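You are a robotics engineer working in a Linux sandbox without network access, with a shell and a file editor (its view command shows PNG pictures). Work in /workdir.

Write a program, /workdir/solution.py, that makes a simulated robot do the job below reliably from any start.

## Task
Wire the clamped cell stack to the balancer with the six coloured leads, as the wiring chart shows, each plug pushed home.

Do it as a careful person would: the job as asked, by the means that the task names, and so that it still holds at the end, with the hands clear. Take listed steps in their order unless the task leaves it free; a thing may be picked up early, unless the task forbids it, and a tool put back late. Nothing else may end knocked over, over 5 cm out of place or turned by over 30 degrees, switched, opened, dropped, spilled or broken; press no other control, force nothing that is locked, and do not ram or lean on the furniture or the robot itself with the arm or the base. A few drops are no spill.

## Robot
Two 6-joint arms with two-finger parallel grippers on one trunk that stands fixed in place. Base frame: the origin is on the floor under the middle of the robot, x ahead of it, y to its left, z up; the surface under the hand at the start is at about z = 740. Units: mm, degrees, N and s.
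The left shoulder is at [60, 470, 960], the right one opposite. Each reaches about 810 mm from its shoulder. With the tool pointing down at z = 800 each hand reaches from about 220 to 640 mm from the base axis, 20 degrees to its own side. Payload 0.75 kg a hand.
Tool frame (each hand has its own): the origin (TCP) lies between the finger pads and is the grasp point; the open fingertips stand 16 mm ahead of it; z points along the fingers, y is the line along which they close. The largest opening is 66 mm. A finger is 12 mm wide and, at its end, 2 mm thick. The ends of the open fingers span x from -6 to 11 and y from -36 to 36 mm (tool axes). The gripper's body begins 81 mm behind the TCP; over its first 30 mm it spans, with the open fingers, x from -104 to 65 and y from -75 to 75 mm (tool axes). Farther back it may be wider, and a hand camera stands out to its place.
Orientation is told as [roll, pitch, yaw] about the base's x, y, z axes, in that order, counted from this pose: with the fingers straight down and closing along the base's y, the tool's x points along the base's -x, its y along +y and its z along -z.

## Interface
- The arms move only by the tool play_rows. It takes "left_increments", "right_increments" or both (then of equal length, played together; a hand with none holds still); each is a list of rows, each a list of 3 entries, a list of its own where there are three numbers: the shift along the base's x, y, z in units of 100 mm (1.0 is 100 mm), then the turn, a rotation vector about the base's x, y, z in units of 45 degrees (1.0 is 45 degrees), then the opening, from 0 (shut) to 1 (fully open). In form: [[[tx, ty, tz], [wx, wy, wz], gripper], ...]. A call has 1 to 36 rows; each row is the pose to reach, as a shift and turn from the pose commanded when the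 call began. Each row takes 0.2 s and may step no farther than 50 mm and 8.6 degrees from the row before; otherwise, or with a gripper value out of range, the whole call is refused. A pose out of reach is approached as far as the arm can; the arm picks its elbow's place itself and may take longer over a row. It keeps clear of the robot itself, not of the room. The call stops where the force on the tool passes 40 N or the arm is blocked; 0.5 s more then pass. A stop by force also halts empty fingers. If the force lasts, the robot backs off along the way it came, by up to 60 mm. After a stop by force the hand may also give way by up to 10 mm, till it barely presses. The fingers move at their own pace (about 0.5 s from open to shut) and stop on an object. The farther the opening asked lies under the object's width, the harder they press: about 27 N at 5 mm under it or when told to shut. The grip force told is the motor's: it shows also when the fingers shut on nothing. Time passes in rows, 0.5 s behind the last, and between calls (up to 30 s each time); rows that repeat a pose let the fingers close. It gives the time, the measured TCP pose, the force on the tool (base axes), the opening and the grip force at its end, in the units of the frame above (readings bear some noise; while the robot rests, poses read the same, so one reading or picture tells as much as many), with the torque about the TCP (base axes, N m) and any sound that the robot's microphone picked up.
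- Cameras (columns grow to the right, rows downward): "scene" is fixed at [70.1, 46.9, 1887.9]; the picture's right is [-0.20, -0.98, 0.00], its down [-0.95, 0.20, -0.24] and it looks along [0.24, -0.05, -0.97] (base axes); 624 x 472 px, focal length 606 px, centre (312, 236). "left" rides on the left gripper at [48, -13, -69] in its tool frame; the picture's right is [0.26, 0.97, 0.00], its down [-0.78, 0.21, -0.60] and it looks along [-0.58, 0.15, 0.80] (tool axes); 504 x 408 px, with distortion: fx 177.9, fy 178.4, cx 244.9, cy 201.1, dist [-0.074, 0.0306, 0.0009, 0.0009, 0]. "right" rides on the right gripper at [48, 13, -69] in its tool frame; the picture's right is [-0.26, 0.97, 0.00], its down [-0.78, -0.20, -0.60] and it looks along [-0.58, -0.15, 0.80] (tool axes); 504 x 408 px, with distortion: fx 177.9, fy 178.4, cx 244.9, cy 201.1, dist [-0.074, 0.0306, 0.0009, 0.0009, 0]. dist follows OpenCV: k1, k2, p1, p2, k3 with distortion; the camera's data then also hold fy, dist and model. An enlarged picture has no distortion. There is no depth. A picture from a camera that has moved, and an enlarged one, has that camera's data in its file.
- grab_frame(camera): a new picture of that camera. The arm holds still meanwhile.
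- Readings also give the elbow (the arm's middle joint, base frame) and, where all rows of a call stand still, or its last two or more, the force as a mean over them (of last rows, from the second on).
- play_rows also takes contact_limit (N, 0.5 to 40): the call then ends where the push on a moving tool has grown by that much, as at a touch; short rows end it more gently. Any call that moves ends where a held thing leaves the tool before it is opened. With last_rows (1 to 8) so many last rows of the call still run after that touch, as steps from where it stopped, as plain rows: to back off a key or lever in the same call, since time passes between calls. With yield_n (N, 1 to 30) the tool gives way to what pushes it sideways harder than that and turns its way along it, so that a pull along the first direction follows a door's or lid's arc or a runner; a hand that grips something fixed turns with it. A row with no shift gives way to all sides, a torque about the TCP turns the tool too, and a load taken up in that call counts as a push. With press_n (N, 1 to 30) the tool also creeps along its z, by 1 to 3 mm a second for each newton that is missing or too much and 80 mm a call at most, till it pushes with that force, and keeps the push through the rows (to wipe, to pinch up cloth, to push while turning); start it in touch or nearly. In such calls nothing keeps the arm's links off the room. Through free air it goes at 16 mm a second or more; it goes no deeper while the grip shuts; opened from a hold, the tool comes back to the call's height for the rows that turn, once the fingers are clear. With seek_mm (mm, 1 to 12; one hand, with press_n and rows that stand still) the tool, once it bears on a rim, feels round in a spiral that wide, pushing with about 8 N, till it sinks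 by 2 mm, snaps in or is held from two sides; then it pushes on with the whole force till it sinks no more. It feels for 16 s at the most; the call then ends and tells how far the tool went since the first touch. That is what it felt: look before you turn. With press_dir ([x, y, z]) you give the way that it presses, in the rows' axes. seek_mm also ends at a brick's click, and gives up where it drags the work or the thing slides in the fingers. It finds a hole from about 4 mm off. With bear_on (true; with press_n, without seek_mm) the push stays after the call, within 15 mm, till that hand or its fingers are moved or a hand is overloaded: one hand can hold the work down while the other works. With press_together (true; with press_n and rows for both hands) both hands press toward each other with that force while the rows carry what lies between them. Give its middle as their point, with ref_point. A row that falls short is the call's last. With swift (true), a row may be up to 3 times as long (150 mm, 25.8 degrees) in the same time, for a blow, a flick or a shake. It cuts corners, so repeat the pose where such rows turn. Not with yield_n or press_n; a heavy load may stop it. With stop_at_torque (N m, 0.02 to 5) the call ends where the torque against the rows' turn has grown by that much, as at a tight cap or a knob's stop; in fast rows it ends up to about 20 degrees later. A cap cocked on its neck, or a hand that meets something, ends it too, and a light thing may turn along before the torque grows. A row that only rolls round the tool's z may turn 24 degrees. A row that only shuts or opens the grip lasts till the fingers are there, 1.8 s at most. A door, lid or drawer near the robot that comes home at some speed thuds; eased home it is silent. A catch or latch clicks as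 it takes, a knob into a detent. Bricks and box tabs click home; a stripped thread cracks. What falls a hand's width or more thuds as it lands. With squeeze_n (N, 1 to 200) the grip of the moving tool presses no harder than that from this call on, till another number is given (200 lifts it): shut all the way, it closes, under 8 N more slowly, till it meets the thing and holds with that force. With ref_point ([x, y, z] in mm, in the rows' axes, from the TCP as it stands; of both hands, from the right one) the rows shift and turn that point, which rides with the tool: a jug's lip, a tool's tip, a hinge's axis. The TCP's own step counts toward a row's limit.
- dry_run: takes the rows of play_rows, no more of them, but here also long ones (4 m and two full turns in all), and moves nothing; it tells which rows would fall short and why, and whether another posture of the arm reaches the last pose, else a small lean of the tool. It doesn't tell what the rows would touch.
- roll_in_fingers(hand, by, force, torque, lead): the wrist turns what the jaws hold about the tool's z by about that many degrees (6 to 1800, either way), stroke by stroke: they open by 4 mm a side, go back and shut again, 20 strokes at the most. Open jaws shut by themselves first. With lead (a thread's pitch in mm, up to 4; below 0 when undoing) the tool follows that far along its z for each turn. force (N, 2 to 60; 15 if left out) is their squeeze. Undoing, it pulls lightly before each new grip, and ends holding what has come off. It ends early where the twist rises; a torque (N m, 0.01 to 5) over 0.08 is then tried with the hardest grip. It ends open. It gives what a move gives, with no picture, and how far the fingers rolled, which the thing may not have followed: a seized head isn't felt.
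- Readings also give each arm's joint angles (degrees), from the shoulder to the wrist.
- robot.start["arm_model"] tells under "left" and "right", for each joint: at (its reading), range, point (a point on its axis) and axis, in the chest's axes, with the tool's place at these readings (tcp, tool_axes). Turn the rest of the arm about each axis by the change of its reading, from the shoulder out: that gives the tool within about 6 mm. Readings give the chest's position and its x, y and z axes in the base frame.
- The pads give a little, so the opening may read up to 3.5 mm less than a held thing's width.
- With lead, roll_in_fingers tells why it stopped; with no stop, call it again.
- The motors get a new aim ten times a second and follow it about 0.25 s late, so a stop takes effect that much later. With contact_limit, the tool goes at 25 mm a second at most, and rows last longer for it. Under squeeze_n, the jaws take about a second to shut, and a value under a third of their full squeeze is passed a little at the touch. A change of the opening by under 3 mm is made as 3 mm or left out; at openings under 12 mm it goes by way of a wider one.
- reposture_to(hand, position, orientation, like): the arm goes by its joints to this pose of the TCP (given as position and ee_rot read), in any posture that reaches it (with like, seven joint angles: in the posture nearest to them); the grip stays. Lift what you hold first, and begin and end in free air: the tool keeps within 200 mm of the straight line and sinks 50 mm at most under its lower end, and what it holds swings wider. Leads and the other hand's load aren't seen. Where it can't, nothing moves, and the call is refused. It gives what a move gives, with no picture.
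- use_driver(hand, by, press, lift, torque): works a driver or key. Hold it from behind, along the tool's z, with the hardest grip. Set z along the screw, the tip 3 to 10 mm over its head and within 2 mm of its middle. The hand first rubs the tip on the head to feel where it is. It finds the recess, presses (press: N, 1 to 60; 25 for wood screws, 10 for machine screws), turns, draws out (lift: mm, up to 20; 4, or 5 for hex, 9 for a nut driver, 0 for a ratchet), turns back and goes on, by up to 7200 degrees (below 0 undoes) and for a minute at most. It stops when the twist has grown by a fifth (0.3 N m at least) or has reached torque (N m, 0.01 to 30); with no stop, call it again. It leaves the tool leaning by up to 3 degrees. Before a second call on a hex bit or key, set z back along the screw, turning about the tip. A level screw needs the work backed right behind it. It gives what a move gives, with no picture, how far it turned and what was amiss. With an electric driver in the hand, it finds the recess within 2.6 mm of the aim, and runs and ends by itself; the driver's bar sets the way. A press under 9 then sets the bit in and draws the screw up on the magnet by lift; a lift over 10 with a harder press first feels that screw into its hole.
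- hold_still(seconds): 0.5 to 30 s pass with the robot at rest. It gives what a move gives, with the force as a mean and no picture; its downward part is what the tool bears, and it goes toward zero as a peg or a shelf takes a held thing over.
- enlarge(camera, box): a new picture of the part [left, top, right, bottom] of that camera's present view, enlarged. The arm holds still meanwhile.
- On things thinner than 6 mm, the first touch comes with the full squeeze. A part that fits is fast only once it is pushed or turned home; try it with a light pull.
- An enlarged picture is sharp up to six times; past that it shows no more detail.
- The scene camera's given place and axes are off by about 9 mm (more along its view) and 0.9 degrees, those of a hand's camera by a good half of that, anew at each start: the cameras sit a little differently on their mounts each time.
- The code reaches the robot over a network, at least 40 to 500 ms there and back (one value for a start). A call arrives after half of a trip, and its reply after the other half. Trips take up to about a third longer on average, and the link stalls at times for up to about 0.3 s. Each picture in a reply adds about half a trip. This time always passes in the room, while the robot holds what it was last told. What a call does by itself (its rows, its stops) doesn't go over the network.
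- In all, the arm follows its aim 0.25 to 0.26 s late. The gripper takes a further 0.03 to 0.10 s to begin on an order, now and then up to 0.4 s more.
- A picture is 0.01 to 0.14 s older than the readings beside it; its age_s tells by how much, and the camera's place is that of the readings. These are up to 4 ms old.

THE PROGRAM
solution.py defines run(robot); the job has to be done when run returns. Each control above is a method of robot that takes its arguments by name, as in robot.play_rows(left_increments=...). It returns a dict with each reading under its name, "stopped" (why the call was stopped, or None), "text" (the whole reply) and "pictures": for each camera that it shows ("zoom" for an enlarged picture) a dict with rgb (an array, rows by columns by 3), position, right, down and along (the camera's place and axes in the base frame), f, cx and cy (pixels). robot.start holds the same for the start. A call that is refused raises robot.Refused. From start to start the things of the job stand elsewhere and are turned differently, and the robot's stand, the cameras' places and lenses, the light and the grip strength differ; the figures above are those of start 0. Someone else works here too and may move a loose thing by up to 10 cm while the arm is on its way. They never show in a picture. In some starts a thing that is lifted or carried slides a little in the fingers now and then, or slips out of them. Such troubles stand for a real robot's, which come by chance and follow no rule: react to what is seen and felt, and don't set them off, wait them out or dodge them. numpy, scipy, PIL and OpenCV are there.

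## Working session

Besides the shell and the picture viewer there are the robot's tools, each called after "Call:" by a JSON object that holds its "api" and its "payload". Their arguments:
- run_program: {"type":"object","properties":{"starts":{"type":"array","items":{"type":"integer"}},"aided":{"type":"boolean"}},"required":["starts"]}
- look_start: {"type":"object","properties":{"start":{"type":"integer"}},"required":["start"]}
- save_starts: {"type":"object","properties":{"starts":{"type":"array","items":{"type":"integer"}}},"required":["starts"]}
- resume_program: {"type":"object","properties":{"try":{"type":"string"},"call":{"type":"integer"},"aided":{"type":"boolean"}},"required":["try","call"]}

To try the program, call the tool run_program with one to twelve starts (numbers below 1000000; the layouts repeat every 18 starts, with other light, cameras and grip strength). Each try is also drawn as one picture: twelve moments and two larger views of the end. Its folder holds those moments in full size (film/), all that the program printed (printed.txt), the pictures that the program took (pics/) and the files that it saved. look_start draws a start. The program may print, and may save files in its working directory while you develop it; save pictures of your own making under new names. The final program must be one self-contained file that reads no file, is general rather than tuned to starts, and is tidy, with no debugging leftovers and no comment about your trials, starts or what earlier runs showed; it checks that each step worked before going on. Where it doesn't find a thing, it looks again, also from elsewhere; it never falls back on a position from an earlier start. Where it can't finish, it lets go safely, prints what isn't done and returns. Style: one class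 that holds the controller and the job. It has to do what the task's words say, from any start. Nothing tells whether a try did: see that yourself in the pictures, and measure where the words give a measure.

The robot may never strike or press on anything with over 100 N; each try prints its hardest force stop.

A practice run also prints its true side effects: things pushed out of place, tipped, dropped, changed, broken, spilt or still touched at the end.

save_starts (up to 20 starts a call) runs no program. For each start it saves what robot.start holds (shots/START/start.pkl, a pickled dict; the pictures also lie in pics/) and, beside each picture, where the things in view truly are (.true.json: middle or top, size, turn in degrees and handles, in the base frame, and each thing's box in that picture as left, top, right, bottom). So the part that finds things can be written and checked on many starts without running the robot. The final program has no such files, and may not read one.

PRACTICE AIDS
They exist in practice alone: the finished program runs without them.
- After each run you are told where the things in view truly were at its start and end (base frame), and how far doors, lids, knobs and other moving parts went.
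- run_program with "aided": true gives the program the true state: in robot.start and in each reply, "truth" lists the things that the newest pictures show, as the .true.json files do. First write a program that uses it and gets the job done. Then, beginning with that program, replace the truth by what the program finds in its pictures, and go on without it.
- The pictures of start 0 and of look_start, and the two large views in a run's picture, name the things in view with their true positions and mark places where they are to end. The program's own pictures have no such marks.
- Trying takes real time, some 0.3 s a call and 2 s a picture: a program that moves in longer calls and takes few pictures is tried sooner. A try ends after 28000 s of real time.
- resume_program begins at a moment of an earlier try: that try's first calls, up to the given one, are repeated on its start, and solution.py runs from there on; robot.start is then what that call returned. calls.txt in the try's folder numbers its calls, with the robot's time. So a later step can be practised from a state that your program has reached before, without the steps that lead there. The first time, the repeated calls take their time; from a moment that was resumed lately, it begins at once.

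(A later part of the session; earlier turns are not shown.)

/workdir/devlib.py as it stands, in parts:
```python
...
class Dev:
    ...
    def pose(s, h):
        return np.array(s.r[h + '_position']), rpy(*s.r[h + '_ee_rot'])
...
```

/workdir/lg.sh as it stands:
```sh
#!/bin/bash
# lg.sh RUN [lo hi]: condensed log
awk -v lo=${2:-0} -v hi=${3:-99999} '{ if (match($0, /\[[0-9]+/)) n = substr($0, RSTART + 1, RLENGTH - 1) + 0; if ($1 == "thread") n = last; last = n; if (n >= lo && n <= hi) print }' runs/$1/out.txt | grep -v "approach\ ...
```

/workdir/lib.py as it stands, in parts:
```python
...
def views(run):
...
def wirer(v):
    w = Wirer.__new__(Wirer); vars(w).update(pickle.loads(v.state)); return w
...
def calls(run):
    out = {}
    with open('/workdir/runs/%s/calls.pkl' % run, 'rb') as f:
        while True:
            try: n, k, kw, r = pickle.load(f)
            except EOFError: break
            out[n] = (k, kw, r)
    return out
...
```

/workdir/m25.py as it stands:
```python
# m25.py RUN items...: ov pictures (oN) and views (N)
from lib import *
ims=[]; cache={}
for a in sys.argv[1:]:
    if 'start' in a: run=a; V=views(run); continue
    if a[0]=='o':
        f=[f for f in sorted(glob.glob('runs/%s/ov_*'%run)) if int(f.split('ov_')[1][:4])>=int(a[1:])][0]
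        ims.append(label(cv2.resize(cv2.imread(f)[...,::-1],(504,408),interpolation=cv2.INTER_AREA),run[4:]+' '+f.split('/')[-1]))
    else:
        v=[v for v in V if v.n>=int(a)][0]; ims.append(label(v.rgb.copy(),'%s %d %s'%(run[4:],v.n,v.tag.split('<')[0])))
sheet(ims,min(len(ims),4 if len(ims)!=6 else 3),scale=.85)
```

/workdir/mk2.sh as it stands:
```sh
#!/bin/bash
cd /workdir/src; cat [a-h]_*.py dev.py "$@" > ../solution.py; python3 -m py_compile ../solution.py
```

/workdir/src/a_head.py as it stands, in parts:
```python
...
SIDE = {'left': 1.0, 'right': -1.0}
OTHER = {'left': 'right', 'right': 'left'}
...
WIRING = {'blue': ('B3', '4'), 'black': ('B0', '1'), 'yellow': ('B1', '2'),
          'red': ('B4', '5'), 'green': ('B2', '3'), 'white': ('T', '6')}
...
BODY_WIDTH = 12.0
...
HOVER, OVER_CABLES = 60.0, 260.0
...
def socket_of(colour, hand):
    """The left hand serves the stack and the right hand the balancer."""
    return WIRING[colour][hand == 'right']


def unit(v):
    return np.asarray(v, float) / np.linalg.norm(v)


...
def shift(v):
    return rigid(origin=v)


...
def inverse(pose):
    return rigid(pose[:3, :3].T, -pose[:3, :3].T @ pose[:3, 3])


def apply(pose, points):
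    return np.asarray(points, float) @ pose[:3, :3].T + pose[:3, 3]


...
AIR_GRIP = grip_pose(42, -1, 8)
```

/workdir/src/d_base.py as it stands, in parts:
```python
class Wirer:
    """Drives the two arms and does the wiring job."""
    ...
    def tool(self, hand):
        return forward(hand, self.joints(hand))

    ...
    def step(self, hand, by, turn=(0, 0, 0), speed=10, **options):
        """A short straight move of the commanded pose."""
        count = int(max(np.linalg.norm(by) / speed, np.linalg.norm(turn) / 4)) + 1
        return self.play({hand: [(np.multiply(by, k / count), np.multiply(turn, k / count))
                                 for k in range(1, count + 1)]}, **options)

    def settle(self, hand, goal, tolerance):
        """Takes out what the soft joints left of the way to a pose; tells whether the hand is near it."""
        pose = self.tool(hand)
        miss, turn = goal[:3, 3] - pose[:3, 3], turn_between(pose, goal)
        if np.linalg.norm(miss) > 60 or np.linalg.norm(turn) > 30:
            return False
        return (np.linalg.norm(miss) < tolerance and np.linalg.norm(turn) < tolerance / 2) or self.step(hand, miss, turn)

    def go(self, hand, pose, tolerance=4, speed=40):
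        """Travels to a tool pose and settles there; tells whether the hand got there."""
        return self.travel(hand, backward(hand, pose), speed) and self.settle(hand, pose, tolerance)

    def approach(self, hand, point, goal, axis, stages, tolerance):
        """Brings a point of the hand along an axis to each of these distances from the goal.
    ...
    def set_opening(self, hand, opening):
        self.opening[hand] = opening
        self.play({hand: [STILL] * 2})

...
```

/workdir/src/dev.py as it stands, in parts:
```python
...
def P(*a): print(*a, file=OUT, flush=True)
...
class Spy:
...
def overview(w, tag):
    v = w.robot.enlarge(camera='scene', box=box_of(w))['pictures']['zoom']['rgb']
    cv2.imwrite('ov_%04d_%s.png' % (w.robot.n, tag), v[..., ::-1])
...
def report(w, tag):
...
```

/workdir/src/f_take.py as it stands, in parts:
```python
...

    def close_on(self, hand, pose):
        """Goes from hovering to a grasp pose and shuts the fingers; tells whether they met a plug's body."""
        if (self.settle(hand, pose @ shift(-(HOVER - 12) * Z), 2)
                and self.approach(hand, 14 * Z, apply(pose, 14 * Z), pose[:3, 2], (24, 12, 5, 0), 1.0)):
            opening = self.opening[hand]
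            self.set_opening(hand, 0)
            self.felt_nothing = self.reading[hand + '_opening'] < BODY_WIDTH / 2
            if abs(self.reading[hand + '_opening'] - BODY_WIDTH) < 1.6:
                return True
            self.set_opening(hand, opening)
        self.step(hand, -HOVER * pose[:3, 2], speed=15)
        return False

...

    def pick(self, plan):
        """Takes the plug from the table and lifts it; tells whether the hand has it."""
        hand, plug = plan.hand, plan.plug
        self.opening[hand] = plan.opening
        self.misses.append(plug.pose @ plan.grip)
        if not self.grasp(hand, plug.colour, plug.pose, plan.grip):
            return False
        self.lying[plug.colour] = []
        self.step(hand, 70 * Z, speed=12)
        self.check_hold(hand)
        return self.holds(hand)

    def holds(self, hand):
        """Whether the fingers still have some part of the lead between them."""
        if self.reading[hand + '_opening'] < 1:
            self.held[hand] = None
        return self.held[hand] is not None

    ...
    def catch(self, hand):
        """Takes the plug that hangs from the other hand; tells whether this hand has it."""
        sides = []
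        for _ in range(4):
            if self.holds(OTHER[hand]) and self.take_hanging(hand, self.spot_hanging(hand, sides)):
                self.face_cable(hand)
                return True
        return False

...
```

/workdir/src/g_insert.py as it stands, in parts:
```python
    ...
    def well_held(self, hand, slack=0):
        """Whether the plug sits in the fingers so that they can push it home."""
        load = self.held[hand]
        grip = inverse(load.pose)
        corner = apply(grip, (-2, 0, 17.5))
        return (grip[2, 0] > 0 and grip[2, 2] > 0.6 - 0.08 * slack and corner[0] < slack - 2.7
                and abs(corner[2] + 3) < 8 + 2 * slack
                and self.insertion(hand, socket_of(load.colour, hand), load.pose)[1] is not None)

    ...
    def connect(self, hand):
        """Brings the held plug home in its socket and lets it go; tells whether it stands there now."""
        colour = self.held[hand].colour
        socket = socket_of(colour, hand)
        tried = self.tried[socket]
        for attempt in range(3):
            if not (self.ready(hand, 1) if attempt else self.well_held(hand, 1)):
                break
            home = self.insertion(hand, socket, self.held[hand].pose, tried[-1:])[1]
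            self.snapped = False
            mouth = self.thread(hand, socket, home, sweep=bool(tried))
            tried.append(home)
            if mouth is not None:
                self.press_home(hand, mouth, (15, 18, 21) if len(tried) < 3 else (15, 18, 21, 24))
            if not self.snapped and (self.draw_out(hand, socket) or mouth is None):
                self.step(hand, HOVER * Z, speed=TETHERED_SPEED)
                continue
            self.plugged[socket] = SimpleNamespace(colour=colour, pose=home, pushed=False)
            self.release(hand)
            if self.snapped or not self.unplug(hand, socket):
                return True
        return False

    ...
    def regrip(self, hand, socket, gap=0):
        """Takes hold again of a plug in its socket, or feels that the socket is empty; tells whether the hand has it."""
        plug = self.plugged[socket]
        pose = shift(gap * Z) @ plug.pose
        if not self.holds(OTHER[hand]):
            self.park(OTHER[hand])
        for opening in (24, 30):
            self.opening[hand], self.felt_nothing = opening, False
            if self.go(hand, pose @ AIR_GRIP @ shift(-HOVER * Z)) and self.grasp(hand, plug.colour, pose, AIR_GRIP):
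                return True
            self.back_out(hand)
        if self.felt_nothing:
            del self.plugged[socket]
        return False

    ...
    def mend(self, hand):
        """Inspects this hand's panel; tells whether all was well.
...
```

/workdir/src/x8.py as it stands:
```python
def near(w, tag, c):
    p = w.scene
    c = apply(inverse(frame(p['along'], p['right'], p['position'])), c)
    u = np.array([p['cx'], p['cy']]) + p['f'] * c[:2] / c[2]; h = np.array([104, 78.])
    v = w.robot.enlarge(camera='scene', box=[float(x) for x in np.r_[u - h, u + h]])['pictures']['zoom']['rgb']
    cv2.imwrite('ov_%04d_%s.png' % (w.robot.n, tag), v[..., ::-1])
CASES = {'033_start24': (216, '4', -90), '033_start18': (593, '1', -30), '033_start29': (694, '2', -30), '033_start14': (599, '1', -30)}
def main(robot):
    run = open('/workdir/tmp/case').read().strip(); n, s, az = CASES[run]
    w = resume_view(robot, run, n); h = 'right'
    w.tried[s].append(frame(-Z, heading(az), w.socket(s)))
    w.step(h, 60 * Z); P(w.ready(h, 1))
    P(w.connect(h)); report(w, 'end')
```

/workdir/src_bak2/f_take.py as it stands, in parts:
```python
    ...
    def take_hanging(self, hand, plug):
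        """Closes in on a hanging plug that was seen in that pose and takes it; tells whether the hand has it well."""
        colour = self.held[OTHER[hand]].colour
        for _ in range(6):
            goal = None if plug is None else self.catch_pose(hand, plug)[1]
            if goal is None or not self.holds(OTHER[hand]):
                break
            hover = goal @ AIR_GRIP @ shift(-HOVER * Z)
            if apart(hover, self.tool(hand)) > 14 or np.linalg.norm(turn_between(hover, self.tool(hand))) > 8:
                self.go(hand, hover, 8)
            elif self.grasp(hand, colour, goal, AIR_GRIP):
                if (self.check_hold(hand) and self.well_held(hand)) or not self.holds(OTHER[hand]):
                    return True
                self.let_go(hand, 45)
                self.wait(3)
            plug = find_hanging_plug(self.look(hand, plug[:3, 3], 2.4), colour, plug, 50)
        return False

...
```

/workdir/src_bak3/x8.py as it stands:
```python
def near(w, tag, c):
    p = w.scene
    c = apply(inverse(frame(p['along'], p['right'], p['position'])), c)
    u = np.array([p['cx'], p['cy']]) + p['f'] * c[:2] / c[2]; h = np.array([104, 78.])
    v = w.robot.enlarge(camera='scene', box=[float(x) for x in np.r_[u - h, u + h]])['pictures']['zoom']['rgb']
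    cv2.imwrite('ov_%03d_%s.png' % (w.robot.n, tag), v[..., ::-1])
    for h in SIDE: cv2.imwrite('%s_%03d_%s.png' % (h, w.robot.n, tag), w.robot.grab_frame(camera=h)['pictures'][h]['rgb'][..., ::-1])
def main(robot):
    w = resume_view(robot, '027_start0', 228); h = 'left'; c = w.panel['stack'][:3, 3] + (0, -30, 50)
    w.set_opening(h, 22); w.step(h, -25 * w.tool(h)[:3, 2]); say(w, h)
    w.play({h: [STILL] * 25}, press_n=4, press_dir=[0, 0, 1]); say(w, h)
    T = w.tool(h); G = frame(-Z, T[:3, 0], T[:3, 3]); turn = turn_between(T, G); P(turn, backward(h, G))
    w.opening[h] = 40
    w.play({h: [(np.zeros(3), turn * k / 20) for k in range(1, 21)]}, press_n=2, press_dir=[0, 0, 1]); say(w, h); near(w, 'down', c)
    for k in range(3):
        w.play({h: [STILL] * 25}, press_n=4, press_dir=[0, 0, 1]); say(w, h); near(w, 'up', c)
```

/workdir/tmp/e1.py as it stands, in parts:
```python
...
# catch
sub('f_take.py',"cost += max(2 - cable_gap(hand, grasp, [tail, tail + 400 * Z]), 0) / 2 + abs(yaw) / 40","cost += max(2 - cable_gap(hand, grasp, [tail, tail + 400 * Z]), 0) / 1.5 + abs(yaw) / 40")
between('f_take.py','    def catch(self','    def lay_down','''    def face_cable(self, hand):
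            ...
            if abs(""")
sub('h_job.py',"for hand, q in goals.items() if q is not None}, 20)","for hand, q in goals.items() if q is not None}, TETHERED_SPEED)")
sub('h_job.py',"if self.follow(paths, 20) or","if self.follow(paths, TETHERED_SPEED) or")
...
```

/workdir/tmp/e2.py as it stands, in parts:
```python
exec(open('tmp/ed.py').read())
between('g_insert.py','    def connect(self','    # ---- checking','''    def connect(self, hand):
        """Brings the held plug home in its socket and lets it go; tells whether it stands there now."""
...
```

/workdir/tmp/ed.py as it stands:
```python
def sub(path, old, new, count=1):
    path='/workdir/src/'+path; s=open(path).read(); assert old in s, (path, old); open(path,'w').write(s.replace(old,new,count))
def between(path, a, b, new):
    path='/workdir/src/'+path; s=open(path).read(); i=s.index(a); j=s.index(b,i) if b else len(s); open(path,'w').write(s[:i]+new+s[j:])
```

Call:
{"api": "resume_program", "payload": {"try": "033_start24", "call": 216, "aided": true}}

```text
start 24: the program ran to its end; ended at 464 s after 43 calls; force stops 0; side effects: none; picture: runs/035_start24/film.png
truly, at the start (base frame, mm): green lead middle [497.0, 331.0, 743.0]; green plug middle [352.0, 336.0, 746.0], turned -83.0 degrees; green plug middle [357.0, 293.0, 746.0], turned -83.0 degrees; white lead middle [612.0, 215.0, 743.0]; white plug middle [469.0, 234.0, 746.0], turned -89.0 degrees; white plug middle [470.0, 190.0, 746.0], turned -89.0 degrees; black lead middle [494.0, 100.0, 743.0]; black plug middle [360.0, 122.0, 746.0], turned -106.0 degrees; black plug middle [348.0, 80.0, 746.0], turned -106.0 degrees; blue lead middle [487.0, -322.0, 744.0]; blue plug middle [366.0, -265.0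, 746.0], turned -62.0 degrees; blue plug middle [386.0, -305.0, 746.0], turned -64.0 degrees; red lead middle [514.0, -357.0, 743.0]; red plug middle [369.0, -360.0, 746.0], turned -80.0 degrees; red plug middle [377.0, -404.0, 746.0], turned -80.0 degrees; yellow lead middle [555.0, -478.0, 743.0]
truly, at the end (base frame, mm): green lead middle [497.0, 331.0, 743.0]; green plug middle [352.0, 336.0, 746.0], turned -83.0 degrees; green plug middle [357.0, 293.0, 746.0], turned -83.0 degrees; white lead middle [612.0, 215.0, 743.0]; white plug middle [469.0, 234.0, 746.0], turned -89.0 degrees; white plug middle [470.0, 190.0, 746.0], turned -89.0 degrees; black lead middle [494.0, 100.0, 743.0]; black plug middle [360.0, 122.0, 746.0], turned -106.0 degrees; black plug middle [348.0, 80.0, 746.0], turned -106.0 degrees; blue lead middle [474.0, -143.0, 847.0]; blue plug middle [457.0, -170.0, 802.0], turned 96.0 degrees; blue plug middle [517.0, -65.0, 876.0], turned 55.0 degrees; red lead middle [514.0, -357.0, 743.0]; red plug middle [369.0, -360.0, 746.0], turned -80.0 degrees; red plug middle [377.0, -404.0, 746.0], turned -80.0 degrees; yellow lead middle [555.0, -478.0, 743.0]
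```

```bash
cd /workdir && r=$(ls runs | tail -1); echo $r; grep -v approach runs/$r/out.txt | cut -c1-170; python3 m25.py $r $(python3 -c "
from lib import *
print(' '.join(str(v.n) for v in views('$r')[:7]))") o0
```

```text
035_start24
[218-219] check_hold['right'] -> False lean42.4 corner[-8.9 -0.1 -0.7] yaw1.7 roll-2.3 op11.8
False
[224-224] check_hold['right'] -> True lean46.7 corner[-9.3 -0.3  0. ] yaw0.1 roll-2.6 op11.8
[223-224] sight_socket['right', '4'] -> *  [ 0.5  0.6 -0.4] tip-m [-0.9  0.6 41.8]
[229-231] sweep['right'] -> None 
[236-236] check_hold['right'] -> False lean46.7 corner[-9.3 -0.3  0. ] yaw0.1 roll-2.6 op11.8
[235-236] sight_socket['right', '4'] -> *  [ 0.3  0.3 -0.3] tip-m [-1.4 -1.   5.6]
[245-245] check_hold['right'] -> True lean41.7 corner[-8.4  0.1 -1. ] yaw0.8 roll-1.9 op11.8
[244-245] sight_socket['right', '4'] -> *  [ 0.5  0.2 -0.1] tip-m [ 0.4 -2.  -0.9]
[219-247] thread 4 True az-60 q[  21.   45.   80.   48.   70. -121.] tip [  0.3   1.5 -10.4] tilt [ 1.5 -3.5] lean41.7 corner[-8.4  0.1 -1. ] 
[248-249] rock['right'] -> None 15 z -14.7
[249-250] rock['right'] -> None 18 z -16.5
   [251] heard: snap
[250-251] rock['right'] -> None 21 z -17.5
[247-252] press_home['right'] -> None True z -17.4
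[254-257] back_out['right'] -> None z 261 tool_z [ 0.01  0.   -1.  ]
[219-258] connect['right'] -> True 
True
TRUE end call 259 t 463.9 B3:-1 4:2 B0:- 1:- B1:? 2:? B4:- 5:- B2:- 3:- T:- 6:-
```

View /workdir/tmp/a.png

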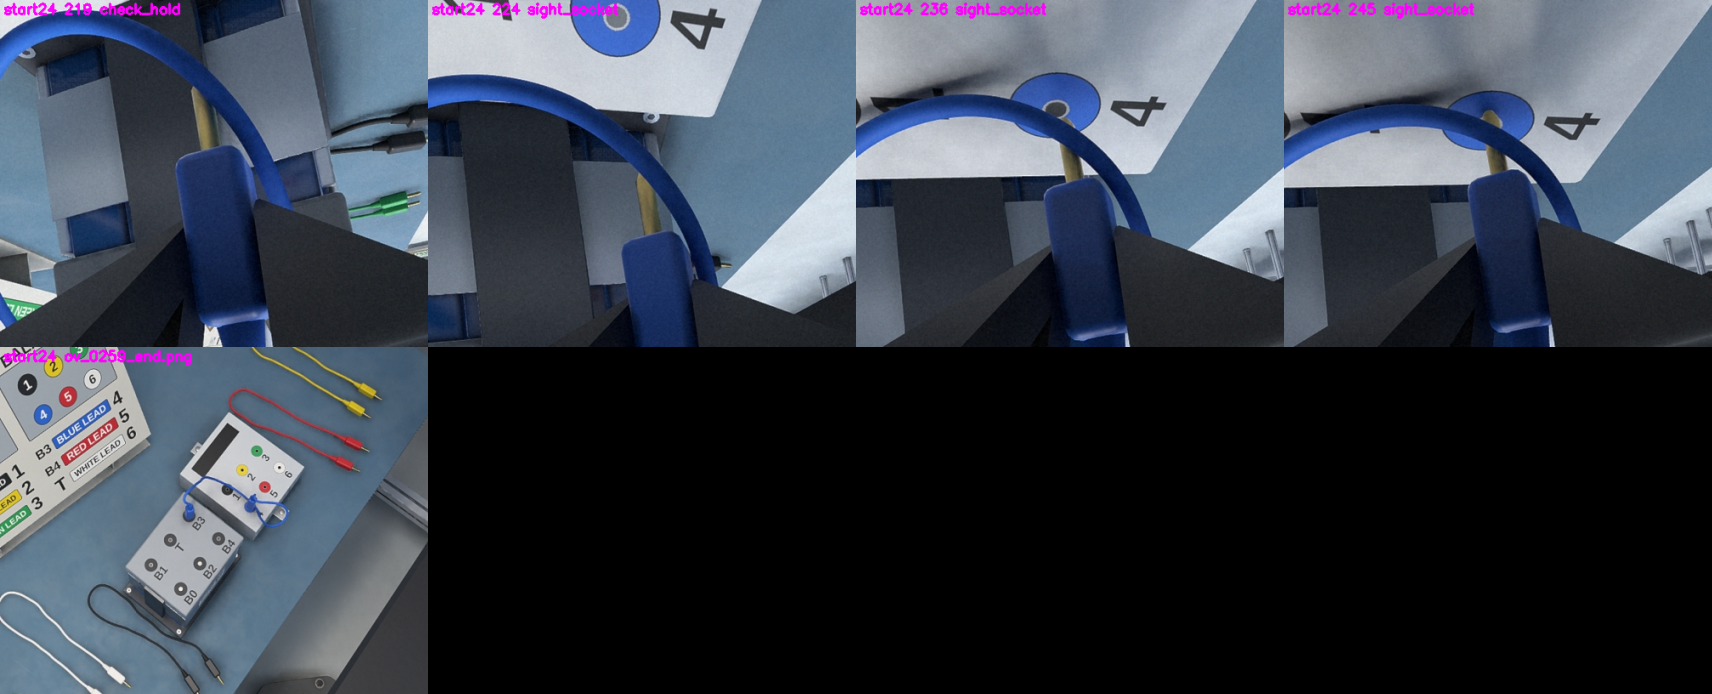

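```bash
cd /workdir && cat >> src/x8.py <<'E'
    for k in range(3):
        ok = w.mend(h); report(w, 'mend')
        if ok: break
E
./mk2.sh x8.py
```

```text
(no output)
```

Call:
{"api": "resume_program", "payload": {"try": "033_start24", "call": 216, "aided": true}}

```text
start 24: the program ran to its end; ended at 536 s after 85 calls; force stops 0; side effects: wi blue lead a is still touched; picture: runs/036_start24/film.png
truly, at the start (base frame, mm): green lead middle [497.0, 331.0, 743.0]; green plug middle [352.0, 336.0, 746.0], turned -83.0 degrees; green plug middle [357.0, 293.0, 746.0], turned -83.0 degrees; white lead middle [612.0, 215.0, 743.0]; white plug middle [469.0, 234.0, 746.0], turned -89.0 degrees; white plug middle [470.0, 190.0, 746.0], turned -89.0 degrees; black lead middle [494.0, 100.0, 743.0]; black plug middle [360.0, 122.0, 746.0], turned -106.0 degrees; black plug middle [348.0, 80.0, 746.0], turned -106.0 degrees; blue lead middle [487.0, -322.0, 744.0]; blue plug middle [366.0, -265.0, 746.0], turned -62.0 degrees; blue plug middle [386.0, -305.0, 746.0], turned -64.0 degrees; red lead middle [514.0, -357.0, 743.0]; red plug middle [369.0, -360.0, 746.0], turned -80.0 degrees; red plug middle [377.0, -404.0, 746.0], turned -80.0 degrees; yellow lead middle [555.0, -478.0, 743.0]
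truly, at the end (base frame, mm): green lead middle [497.0, 331.0, 743.0]; green plug middle [352.0, 336.0, 746.0], turned -83.0 degrees; green plug middle [357.0, 293.0, 746.0], turned -83.0 degrees; white lead middle [612.0, 215.0, 743.0]; white plug middle [469.0, 234.0, 746.0], turned -89.0 degrees; white plug middle [470.0, 190.0, 746.0], turned -89.0 degrees; black lead middle [494.0, 100.0, 743.0]; black plug middle [360.0, 122.0, 746.0], turned -106.0 degrees; black plug middle [348.0, 80.0, 746.0], turned -106.0 degrees; blue lead middle [417.0, -249.0, 990.0]; blue plug middle [286.0, -439.0, 1031.0], turned -1.0 degrees; blue plug middle [516.0, -66.0, 876.0], turned 52.0 degrees; red lead middle [514.0, -357.0, 743.0]; red plug middle [369.0, -360.0, 746.0], turned -80.0 degrees; red plug middle [377.0, -404.0, 746.0], turned -80.0 degrees; yellow lead middle [555.0, -478.0, 743.0]
```

```bash
cd /workdir && r=$(ls runs | tail -1); echo $r; W=170 ./lg.sh $r 258; python3 m25.py $r $(python3 -c "
from lib import *
print(' '.join(str(v.n) for v in views('$r') if v.n>260 and 'sight' in v.tag))") o300 033_start24 140 168
```

```text
036_start24
[259-259] check_hold['right'] -> False lean47.1 corner[-8.7  0.2  3.6] yaw-1.0 roll-0.2 op11.8
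[264-266] sweep['right'] -> None 
[274-274] check_hold['right'] -> False lean47.1 corner[-8.7  0.2  3.6] yaw-1.0 roll-0.2 op11.8
[280-281] rock['right'] -> None 15 z -14.3
[281-282] rock['right'] -> None 18 z -15.7
[282-283] rock['right'] -> None 21 z -17.6
[283-284] rock['right'] -> None 24 z -19.2
[279-285] press_home['right'] -> None False z -19.0
[285-286] rock['right'] -> None -10 z 28.3
[285-286] draw_out['right', '4'] -> True 
[289-299] inspect['right'] -> * {}
[289-300] mend['right'] -> True 
TRUE mend call 301 t 535.2 B3:-1 4:- B0:- 1:- B1:? 2:? B4:- 5:- B2:- 3:- T:- 6:-
```

View /workdir/tmp/a.png

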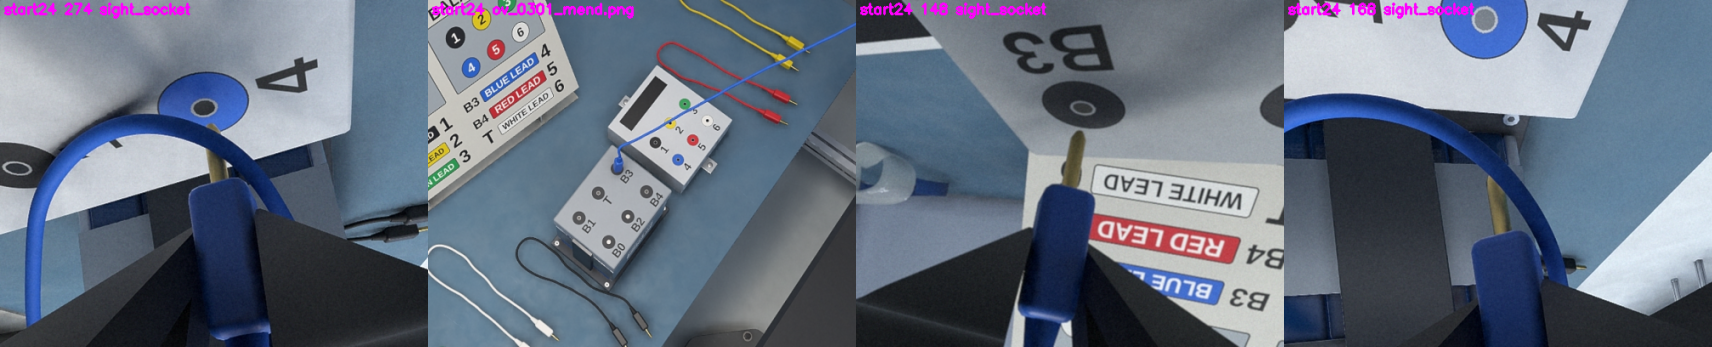

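```bash
cd /workdir && sed -i "s/P(w.connect(h)); report/w.wire(w.held[h].colour); report/" src/x8.py; ./mk2.sh x8.py
```

```text
(no output)
```

Call:
{"api": "resume_program", "payload": {"try": "033_start24", "call": 216, "aided": true}}

```text
start 24: the program ran to its end; ended at 762 s after 187 calls; force stops 0; side effects: none; picture: runs/037_start24/film.png
truly, at the start (base frame, mm): green lead middle [497.0, 331.0, 743.0]; green plug middle [352.0, 336.0, 746.0], turned -83.0 degrees; green plug middle [357.0, 293.0, 746.0], turned -83.0 degrees; white lead middle [612.0, 215.0, 743.0]; white plug middle [469.0, 234.0, 746.0], turned -89.0 degrees; white plug middle [470.0, 190.0, 746.0], turned -89.0 degrees; black lead middle [494.0, 100.0, 743.0]; black plug middle [360.0, 122.0, 746.0], turned -106.0 degrees; black plug middle [348.0, 80.0, 746.0], turned -106.0 degrees; blue lead middle [487.0, -322.0, 744.0]; blue plug middle [366.0, -265.0, 746.0], turned -62.0 degrees; blue plug middle [386.0, -305.0, 746.0], turned -64.0 degrees; red lead middle [514.0, -357.0, 743.0]; red plug middle [369.0, -360.0, 746.0], turned -80.0 degrees; red plug middle [377.0, -404.0, 746.0], turned -80.0 degrees; yellow lead middle [555.0, -478.0, 743.0]
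truly, at the end (base frame, mm): green lead middle [497.0, 331.0, 743.0]; green plug middle [352.0, 336.0, 746.0], turned -83.0 degrees; green plug middle [357.0, 293.0, 746.0], turned -83.0 degrees; white lead middle [612.0, 215.0, 743.0]; white plug middle [469.0, 234.0, 746.0], turned -89.0 degrees; white plug middle [470.0, 190.0, 746.0], turned -89.0 degrees; black lead middle [494.0, 100.0, 743.0]; black plug middle [360.0, 122.0, 746.0], turned -106.0 degrees; black plug middle [348.0, 80.0, 746.0], turned -106.0 degrees; blue lead middle [475.0, -142.0, 844.0]; blue plug middle [457.0, -170.0, 802.0], turned 94.0 degrees; blue plug middle [517.0, -65.0, 876.0], turned 54.0 degrees; red lead middle [514.0, -357.0, 743.0]; red plug middle [369.0, -360.0, 746.0], turned -80.0 degrees; red plug middle [377.0, -404.0, 746.0], turned -80.0 degrees; yellow lead middle [555.0, -478.0, 743.0]
```

```bash
cd /workdir && r=$(ls runs | tail -1); echo $r; W=170 ./lg.sh $r 0; python3 m25.py $r $(python3 -c "
from lib import *
print(' '.join(str(v.n) for v in views('$r') if v.n>250 and 'sight' in v.tag))") o250
```

```text
037_start24
[218-219] check_hold['right'] -> False lean42.4 corner[-8.9 -0.1 -0.7] yaw1.7 roll-2.3 op11.8
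False
[229-231] sweep['right'] -> None 
[236-236] check_hold['right'] -> False lean45.0 corner[-9.4 -0.3 -0.1] yaw0.2 roll-2.2 op11.8
[219-246] thread 4 True az-60 q[  20.   45.   80.   50.   71. -122.] tip [ -0.1   2.6 -11.4] tilt [-0.3  1.7] lean45.0 corner[-9.4 -0.3 -0.1] 
[247-248] rock['right'] -> None 15 z -14.7
[248-249] rock['right'] -> None 18 z -16.0
[249-250] rock['right'] -> None 21 z -18.0
[246-251] press_home['right'] -> None False z -18.2
[251-252] rock['right'] -> None -10 z 27.3
[251-252] draw_out['right', '4'] -> True 
[265-267] sweep['right'] -> None 
[254-281] thread 4 True az-90 q[  22.   35.  100.   64.   46. -114.] tip [ 0.5  0.7 -9.9] tilt [-0.4 -2.5] lean43.3 corner[-9.6  0.1  3.6] 
[282-283] rock['right'] -> None 15 z -14.1
[283-284] rock['right'] -> None 18 z -15.3
   [285] heard: snap
[284-285] rock['right'] -> None 21 z -18.0
[281-286] press_home['right'] -> None True z -17.6
[288-291] back_out['right'] -> None z 257 tool_z [ 0.01 -0.   -1.  ]
[219-292] connect['right'] -> True 
[219-292] wire['blue'] -> None 
TRUE end call 293 t 522.6 B3:-1 4:3 B0:- 1:- B1:? 2:? B4:- 5:- B2:- 3:- T:- 6:-
[293-303] inspect['right'] -> * {'4': 3.1}
[306-314] close_on['right'] -> False op 24.1 miss [  0.7  -2.5 -52.3]
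[314-316] back_out['right'] -> None z 269 tool_z [ 0.02  0.03 -1.  ]
[318-328] close_on['right'] -> False op 30.3 miss [  1.  -1. -53.]
[328-330] back_out['right'] -> None z 270 tool_z [ 0.03  0.03 -1.  ]
[303-330] regrip['right', '4'] -> False 
[293-331] mend['right'] -> False 
TRUE mend call 332 t 605.6 B3:-1 4:3 B0:- 1:- B1:? 2:? B4:- 5:- B2:- 3:- T:- 6:-
[332-342] inspect['right'] -> * {'4': 3.4}
[345-354] close_on['right'] -> False op 24.1 miss [  0.5  -1.8 -50.6]
[354-356] back_out['right'] -> None z 268 tool_z [ 0.03  0.03 -1.  ]
[358-366] close_on['right'] -> False op 30.0 miss [ -0.6  -0.9 -51.7]
[366-368] back_out['right'] -> None z 270 tool_z [ 0.02  0.03 -1.  ]
[342-368] regrip['right', '4'] -> False 
[332-369] mend['right'] -> False 
TRUE mend call 370 t 689.0 B3:-1 4:3 B0:- 1:- B1:? 2:? B4:- 5:- B2:- 3:- T:- 6:-
[370-380] inspect['right'] -> * {'4': 3.6}
[383-392] close_on['right'] -> True op 11.8 miss [ 0.4 -0.4  1.2]
[380-392] regrip['right', '4'] -> True 
[393-394] rock['right'] -> None 15 z -14.4
[394-395] rock['right'] -> None 18 z -14.7
[392-396] press_home['right'] -> None False z -13.5
[398-401] back_out['right'] -> None z 257 tool_z [ 0. -0. -1.]
[370-402] mend['right'] -> False 
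TRUE mend call 403 t 761.5 B3:-1 4:2 B0:- 1:- B1:? 2:? B4:- 5:- B2:- 3:- T:- 6:-
```

View /workdir/tmp/a.png

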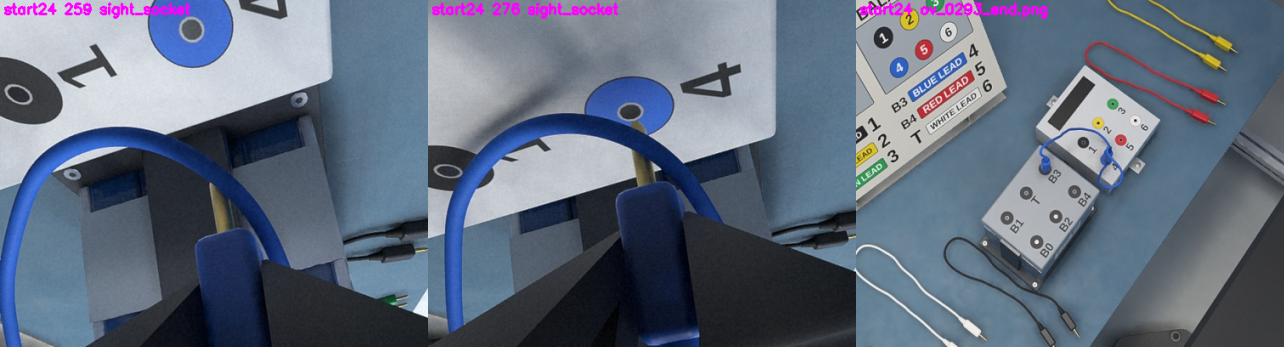

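```bash
cd /workdir && cat > m32.py <<'E'
# twist put into each lead between the catch and the insertion
from lib import *
def bend(a,b):
    a,b=unit(a),unit(b); ax=np.cross(a,b); return Rotation.from_rotvec(ax/max(np.linalg.norm(ax),1e-9)*np.arctan2(np.linalg.norm(ax),a@b)).as_matrix()
def phi(A,B,via):
    x=bend(via,B[:3,2])@bend(-A[:3,2],via)@A[:3,0]
    return np.degrees(np.arctan2(x@B[:3,1],x@B[:3,0]))
for d in sorted(glob.glob('runs/%s_*'%sys.argv[1]), key=lambda d:int(d.split('start')[1])):
    run=d.split('/')[1]; V=views(run); out=[]; p0={}; last=None
    for v in V:
        w=wirer(v)
        if 'check_hold<take_hanging' in v.tag:
            c,h=v.hand,OTHER[v.hand]
            if w.held[h] and w.held[c]:
                p0[w.held[c].colour]=(h,phi(v.tools[h]@w.held[h].pose,v.tools[c]@w.held[c].pose,-Z))
        if 'inspect' in v.tag and len(w.plugged)>=10: last=w; break
    last=last or w
    for col,(h,a) in p0.items():
        sh,sc=socket_of(col,h),socket_of(col,OTHER[h])
        if sh in last.plugged and sc in last.plugged:
            A,B=last.plugged[sh].pose,last.plugged[sc].pose
            t=(phi(A,B,(B[:3,3]-A[:3,3])*[1,1,0])-a+180)%360-180
            out.append('%s %s %4.0f'%(col[:5],h[0],t))
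    print('%-8s'%run[4:],' | '.join(out))
E
python3 m32.py 033; python3 - <<'E'
from lib import *
C=calls('037_start24')
for n in range(308,330):
    k=C.get(n)
    if k and k[0]=='play_rows': print(n,k[2]['right_opening'],k[2]['right_force'])
E
```

```text
start7   
start10  
start12  
start14  
start18  
start19  
start20  
start24  
start26  
start29  
start31  
start33  
308 24.1 [-7.3, -3.2, 3.1]
309 24.1 [-7.3, -3.2, 3.6]
310 24.1 [-7.9, -3.3, 4.0]
311 24.1 [-5.9, -2.8, 3.7]
312 16.3 [-7.7, -5.2, 5.0]
313 24.1 [-4.2, -0.4, -0.1]
314 24.1 [8.8, 2.9, -3.8]
315 24.1 [-0.6, 0.4, -5.8]
316 24.1 [-10.1, -7.4, -4.4]
317 30.0 [-8.6, -1.9, 1.7]
318 30.0 [-8.3, -0.8, 1.9]
319 30.0 [-7.4, -2.9, 3.9]
320 30.0 [-7.0, -3.1, 2.5]
321 30.0 [-7.1, -3.1, 4.4]
322 30.0 [-6.9, -3.4, 4.0]
323 30.0 [-7.2, -2.6, 3.8]
324 30.0 [-6.2, -3.1, 2.8]
325 30.0 [-7.3, -2.7, 2.8]
326 16.3 [-5.9, -3.4, 4.5]
327 30.3 [-0.9, 1.4, 1.2]
328 30.3 [8.7, 2.9, -4.1]
329 30.3 [-1.0, 0.1, -5.5]
```

```bash
cd /workdir && python3 - <<'E'
s=open('m32.py').read()
s=s.replace("    for v in V:\n","    for u,v in zip(V,V[1:]):\n").replace("if 'check_hold<take_hanging' in v.tag:","if 'check_hold' in v.tag and 'take_hanging' in u.tag:")
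open('m32.py','w').write(s)
E
python3 m32.py 033
```

```text
start7   blue r  -49 | red r  -76 | green l   52 | white l -106 | black r  140 | yello r -160
start10  blue r -169 | red r  101 | green l   -2 | white l  -90 | black r  119 | yello r   75
start12  blue r  123 | red r -162 | green l  -56 | white r -153 | black r  120 | yello r   22
start14  blue r -143 | red r  113 | green l   37 | white l  -94 | black l -109 | yello r -170
start18  blue l  124 | red r -140 | green l  -71 | white l -139 | yello r  106
start19  blue l   51 | red r  161 | green l  -81 | white l    9 | black l  161 | yello r   41
start20  blue l   24 | red r -176 | green r  175 | white l  -24 | black r   65 | yello r -177
start24  blue l   56 | red r  140 | green l  -78 | white r -114 | black r -135 | yello r  117
start26  blue r  153 | red r  168 | green l   64 | white l  -97 | yello r  111
start29  blue l   96 | red r   79 | green l  -13 | white l  -92 | black r   78 | yello l  -82
start31  blue l  103 | red r -139 | green r  120 | white l    2 | black l  -69 | yello l  -80
start33  blue r -160 | red r  143 | green r  126 | white l   -7 | black l  -48 | yello r  129
```

```bash
cd /workdir && cat > m32.py <<'E'
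# twist put into each lead between the catch and the insertion, tracked through the rows
from lib import *
def bend(a,b):
    a,b=unit(a),unit(b); ax=np.cross(a,b); return Rotation.from_rotvec(ax/max(np.linalg.norm(ax),1e-9)*np.arctan2(np.linalg.norm(ax),a@b)).as_matrix()
def phi(A,B):
    via=B[:3,3]-A[:3,3]; via=unit(via); 
    x=bend(via,B[:3,2])@bend(-A[:3,2],via)@A[:3,0]
    return np.degrees(np.arctan2(x@B[:3,1],x@B[:3,0]))
for d in sorted(glob.glob('runs/%s_*'%sys.argv[1]), key=lambda d:int(d.split('start')[1])):
    run=d.split('/')[1]; V=views(run); C=calls(run); out=[]; catches={}
    for u,v in zip(V,V[1:]):
        if 'check_hold' in v.tag and 'take_hanging' in u.tag:
            w=wirer(v); c,h=v.hand,OTHER[v.hand]
            if w.held[h] and w.held[c]: catches[w.held[c].colour]=(v.n,w,h,c)
    for col,(n0,w,h,c) in catches.items():
        ns=[v.n for v in V if v.n>n0 and v.hand=='right' and 'sight_socket' in v.tag]
        if not ns: continue
        n=n0
        while 'left_position' not in C[n][2]: n-=1
        w.reading=C[n][2]; T={s:w.tool(s) for s in SIDE}; P_={s:T[s]@w.held[s].pose for s in SIDE}; A=[phi(P_[h],P_[c])]; free=False; sb=None
        for n in range(n0+1,ns[0]):
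            k,kw,r=C[n]
            if k!='play_rows':
                if sb is None: sb=len(A)-1
                continue
            if r['left_opening']>18: free=True
            rows=len(kw.get('left_increments') or kw['right_increments'])
            for i in range(rows):
                for s in SIDE:
                    if s+'_increments' in kw and not (s=='left' and free):
                        t,a,_=kw[s+'_increments'][i]; Q=T[s].copy(); Q[:3,:3]=Rotation.from_rotvec(np.array(a)*45,degrees=True).as_matrix()@Q[:3,:3]; Q[:3,3]+=np.array(t)*100; P_[s]=Q@w.held[s].pose
                A.append(phi(P_[h],P_[c]))
            w.reading=r; T={s:w.tool(s) for s in SIDE}
        A=np.degrees(np.unwrap(np.radians(A))); out.append('%s %s %4.0f %4.0f'%(col[:5],h[0],A[sb]-A[0],A[-1]-A[0]))
    print('%-8s'%run[4:],' | '.join(out))
E
python3 m32.py 033
```

```text
start7   blue r  116  315 | red r -265  -63 | green l  248  418 | white l  181  253 | black r   86  137 | yello r  122  197
start10  blue r -296 -151 | red r -293 -253 | green l  289  364 | white l  159  283 | black r   89  123 | yello r -301 -269
start12  blue r -282 -236 | red r -268 -167 | green l  291  302 | white r  124  212 | black r  136  112 | yello r -270 -334
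start14  blue r -296 -138 | red r -295 -247 | green l  241  398 | white l  198  267 | black l -108 -111 | yello r  129  193
start18  blue l -111  127 | red r -287 -129 | green l  256  288 | white l  192  222 | black l -157 -444 | yello r -283 -244
start19  blue l -117   55 | red r -271 -199 | green l  279  279 | white l  316  367 | black l -160 -202 | yello r -290 -313
start20  blue l -108   30 | red r  150  182 | green r   84  175 | white l  280  337 | black r   89   73 | yello r   98  184
start24  blue l  -81   95 | red r   93  145 | green l  290  279 | white r  123  251 | black r   68  229 | yello r  110  117
start26  blue r -290 -202 | red r -301 -183 | green l  275  424 | white l  214  263 | black r -249 -287 | yello r -266 -247
start29  blue l -113   99 | red r -271 -272 | green l -152   -4 | white l  259  268 | black r   95   81 | yello l -111  -76
start31  blue l  -81  108 | red r  108  227 | green r   90  118 | white l  274  360 | black l  271  291 | yello l -127  -79
start33  blue r -308 -146 | red r -275 -215 | green r  107  127 | white l  200  361 | black l -109  -49 | yello r -293 -223
```

```bash
cd /workdir && cat > tmp/e3.py <<'E'
exec(open('tmp/ed.py').read())
sub('g_insert.py',"for attempt in range(3):\n            if not (self.ready","for attempt in range(2):\n            if not (self.ready")
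sub('g_insert.py',"(15, 18, 21) if len(tried) < 3 else (15, 18, 21, 24))","(15, 18, 18, 21, 24)[:3 + (len(tried) - 1) // 2])")
sub('g_insert.py',"""                and abs(corner[2] + 3) < 8 + 2 * slack
""","""                and abs(corner[2] + 3) < 8 + 2 * slack and abs(self.reading[hand + '_opening'] - BODY_WIDTH) < 2
""")
between('f_take.py','    def close_on','    def pick','''    def close_on(self, hand, pose, spare):
        """Goes from hovering to a grasp pose and shuts the fingers; tells whether they met a plug's body.

        spare is how much else they may take with it.
        """
        if (self.settle(hand, pose @ shift(-(HOVER - 12) * Z), 2)
                and self.approach(hand, 14 * Z, apply(pose, 14 * Z), pose[:3, 2], (24, 12, 5, 0), 1.0)):
            opening = self.opening[hand]
            self.set_opening(hand, 0)
            self.felt_nothing = self.reading[hand + '_opening'] < BODY_WIDTH / 2
            if -1.6 < self.reading[hand + '_opening'] - BODY_WIDTH < 1.6 + spare:
                return True
            self.set_opening(hand, opening)
        self.step(hand, -HOVER * pose[:3, 2], speed=15)
        return False

    def grasp(self, hand, colour, plug, grip, spare=0):
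        """Takes hold of a plug that is in that pose; tells whether the hand has it."""
        if self.close_on(hand, plug @ grip, spare):
            self.held[hand] = SimpleNamespace(colour=colour, pose=inverse(grip))
            self.held[hand].pose[[0, 2], 3] = (inverse(self.tool(hand)) @ plug)[[0, 2], 3]
        return self.holds(hand)

''')
sub('g_insert.py',"""        for opening in (24, 30):
            self.opening[hand], self.felt_nothing = opening, False
            if self.go(hand, pose @ AIR_GRIP @ shift(-HOVER * Z)) and self.grasp(hand, plug.colour, pose, AIR_GRIP):
""","""        for opening, spare in ((22, 0), (28, 5)):
            self.opening[hand], self.felt_nothing = opening, False
            if self.go(hand, pose @ AIR_GRIP @ shift(-HOVER * Z)) and self.grasp(hand, plug.colour, pose, AIR_GRIP, spare):
""")
sub('h_job.py',"for _ in range(4):\n            for colour","for _ in range(6):\n            for colour")
E
python3 tmp/e3.py; echo 033_start18 > tmp/case; sed -i 's/for k in range(3):/for k in range(2):/' src/x8.py; ./mk2.sh x8.py
```

```text
(no output)
```

Call:
{"api": "resume_program", "payload": {"try": "033_start18", "call": 593, "aided": true}}

```text
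start 18: the program ran to its end; ended at 1135 s after 48 calls; force stops 0; side effects: none; picture: runs/038_start18/film.png
truly, at the start (base frame, mm): green lead middle [522.0, 424.0, 743.0]; green plug middle [378.0, 419.0, 746.0], turned -80.0 degrees; green plug middle [386.0, 376.0, 746.0], turned -80.0 degrees; white lead middle [504.0, 276.0, 745.0]; white plug middle [356.0, 283.0, 747.0], turned -84.0 degrees; white plug middle [369.0, 237.0, 746.0], turned -89.0 degrees; black lead middle [418.0, 254.0, 743.0]; black plug middle [278.0, 219.0, 746.0], turned -68.0 degrees; black plug middle [294.0, 179.0, 746.0], turned -71.0 degrees; blue lead middle [388.0, -277.0, 752.0]; blue plug middle [283.0, -229.0, 746.0], turned -79.0 degrees; blue plug middle [291.0, -273.0, 746.0], turned -80.0 degrees; red lead middle [560.0, -422.0, 743.0]; red plug middle [430.0, -359.0, 746.0], turned -107.0 degrees; red plug middle [417.0, -401.0, 746.0], turned -107.0 degrees; yellow lead middle [427.0, -349.0, 745.0]
truly, at the end (base frame, mm): green lead middle [415.0, -75.0, 869.0]; green plug middle [407.0, -210.0, 799.0], turned -32.0 degrees; green plug middle [357.0, 35.0, 876.0], turned 140.0 degrees; white lead middle [371.0, -104.0, 881.0]; white plug middle [417.0, 35.0, 876.0], turned 150.0 degrees; white plug middle [357.0, -210.0, 799.0], turned -165.0 degrees; black lead middle [346.0, -49.0, 875.0]; black plug middle [357.0, 85.0, 876.0], turned 119.0 degrees; black plug middle [407.0, -120.0, 799.0], turned -73.0 degrees; blue lead middle [396.0, -108.0, 837.0]; blue plug middle [357.0, -120.0, 799.0], turned -120.0 degrees; blue plug middle [417.0, -15.0, 876.0], turned -9.0 degrees; red lead middle [309.0, -59.0, 837.0]; red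 plug middle [357.0, -15.0, 876.0], turned -4.0 degrees; red plug middle [357.0, -165.0, 799.0], turned 76.0 degrees; yellow lead middle [428.0, -354.0, 744.0]
CRASH AttributeError("'types.SimpleNamespace' object has no attribute 'pushed'")
```

```bash
cd /workdir; r=$(ls runs | tail -1); echo $r; W=170 ./lg.sh $r 0; python3 m25.py $r $(python3 -c "
from lib import *
print(' '.join([str(v.n) for v in views('$r') if 'sight' in v.tag][:7]))") o250
```

```text
038_start18
True
[606-608] sweep['right'] -> None 
[596-621] thread 1 True az-60 q[  27.   43.   85.   53.   69. -125.] tip [ 1.1  0.9 -9.6] tilt [-0.4  4.2] lean45.0 corner[-8.2  0.3 -1.9] 
   [623] heard: snap
[622-623] rock['right'] -> None 15 z -17.3
[621-624] press_home['right'] -> None True z -17.4
[626-629] back_out['right'] -> None z 252 tool_z [-0.   -0.01 -1.  ]
[596-630] connect['right'] -> True 
[596-630] wire['black'] -> None 
TRUE end call 631 t 1110.7 B3:-3 4:-3 B0:-3 1:-3 B1:? 2:? B4:-3 5:-3 B2:-3 3:-3 T:-3 6:-3
[631-641] inspect['right'] -> * {'4': 0.2, '1': -1.0, '5': -0.3, '3': -0.8, '6': -1.0}
Traceback (most recent call last):
  File "solution.py", line 1724, in run
    try: main(robot)
         ~~~~^^^^^^^
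  File "solution.py", line 1741, in main
    ok = w.mend(h); report(w, 'mend')
  File "solution.py", line 1670, in g
    n0 = self.robot.n; t0 = time.process_time(); r = f(self, *a, **k)
                                                     ~^^^^^^^^^^^^^^^
  File "solution.py", line 1495, in mend
    if plug and not plug.pushed and (gap is None or gap > 1):
                    ^^^^^^^^^^^
AttributeError: 'types.SimpleNamespace' object has no attribute 'pushed'
```

View /workdir/tmp/a.png

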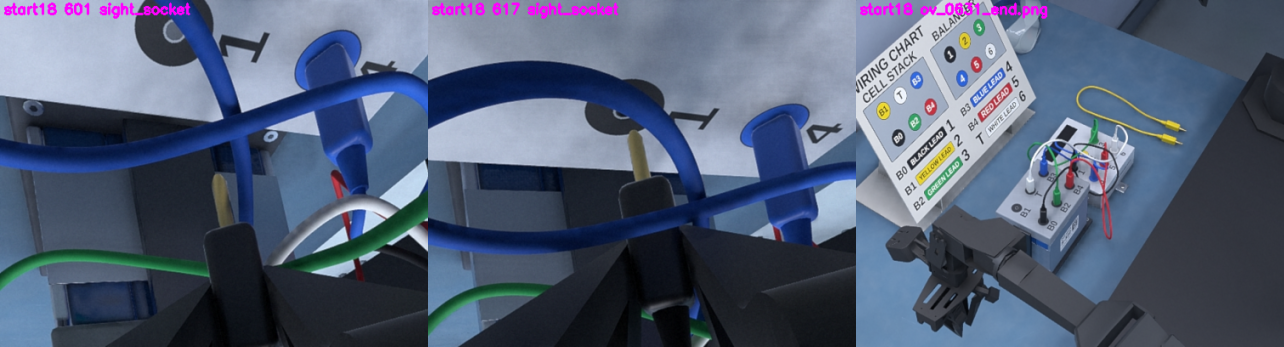

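```bash
cd /workdir && cat > src/x10.py <<'E'
_wire = Wirer.wire
def wire(w, c):
    n = w.robot.n; _wire(w, c)
    if w.robot.n > n: overview(w, c); P('DONE', c, w.robot.n, 't', w.reading['time_s'], [s for s in WIRING[c] if s in w.plugged])
Wirer.wire = wire
def main(robot):
    w = Spy.w = Wirer(Spy(robot)); w.scene = robot.start['pictures']['scene']
    w.run(); overview(w, 'end')
E
./mk2.sh x10.py
```

```text
(no output)
```

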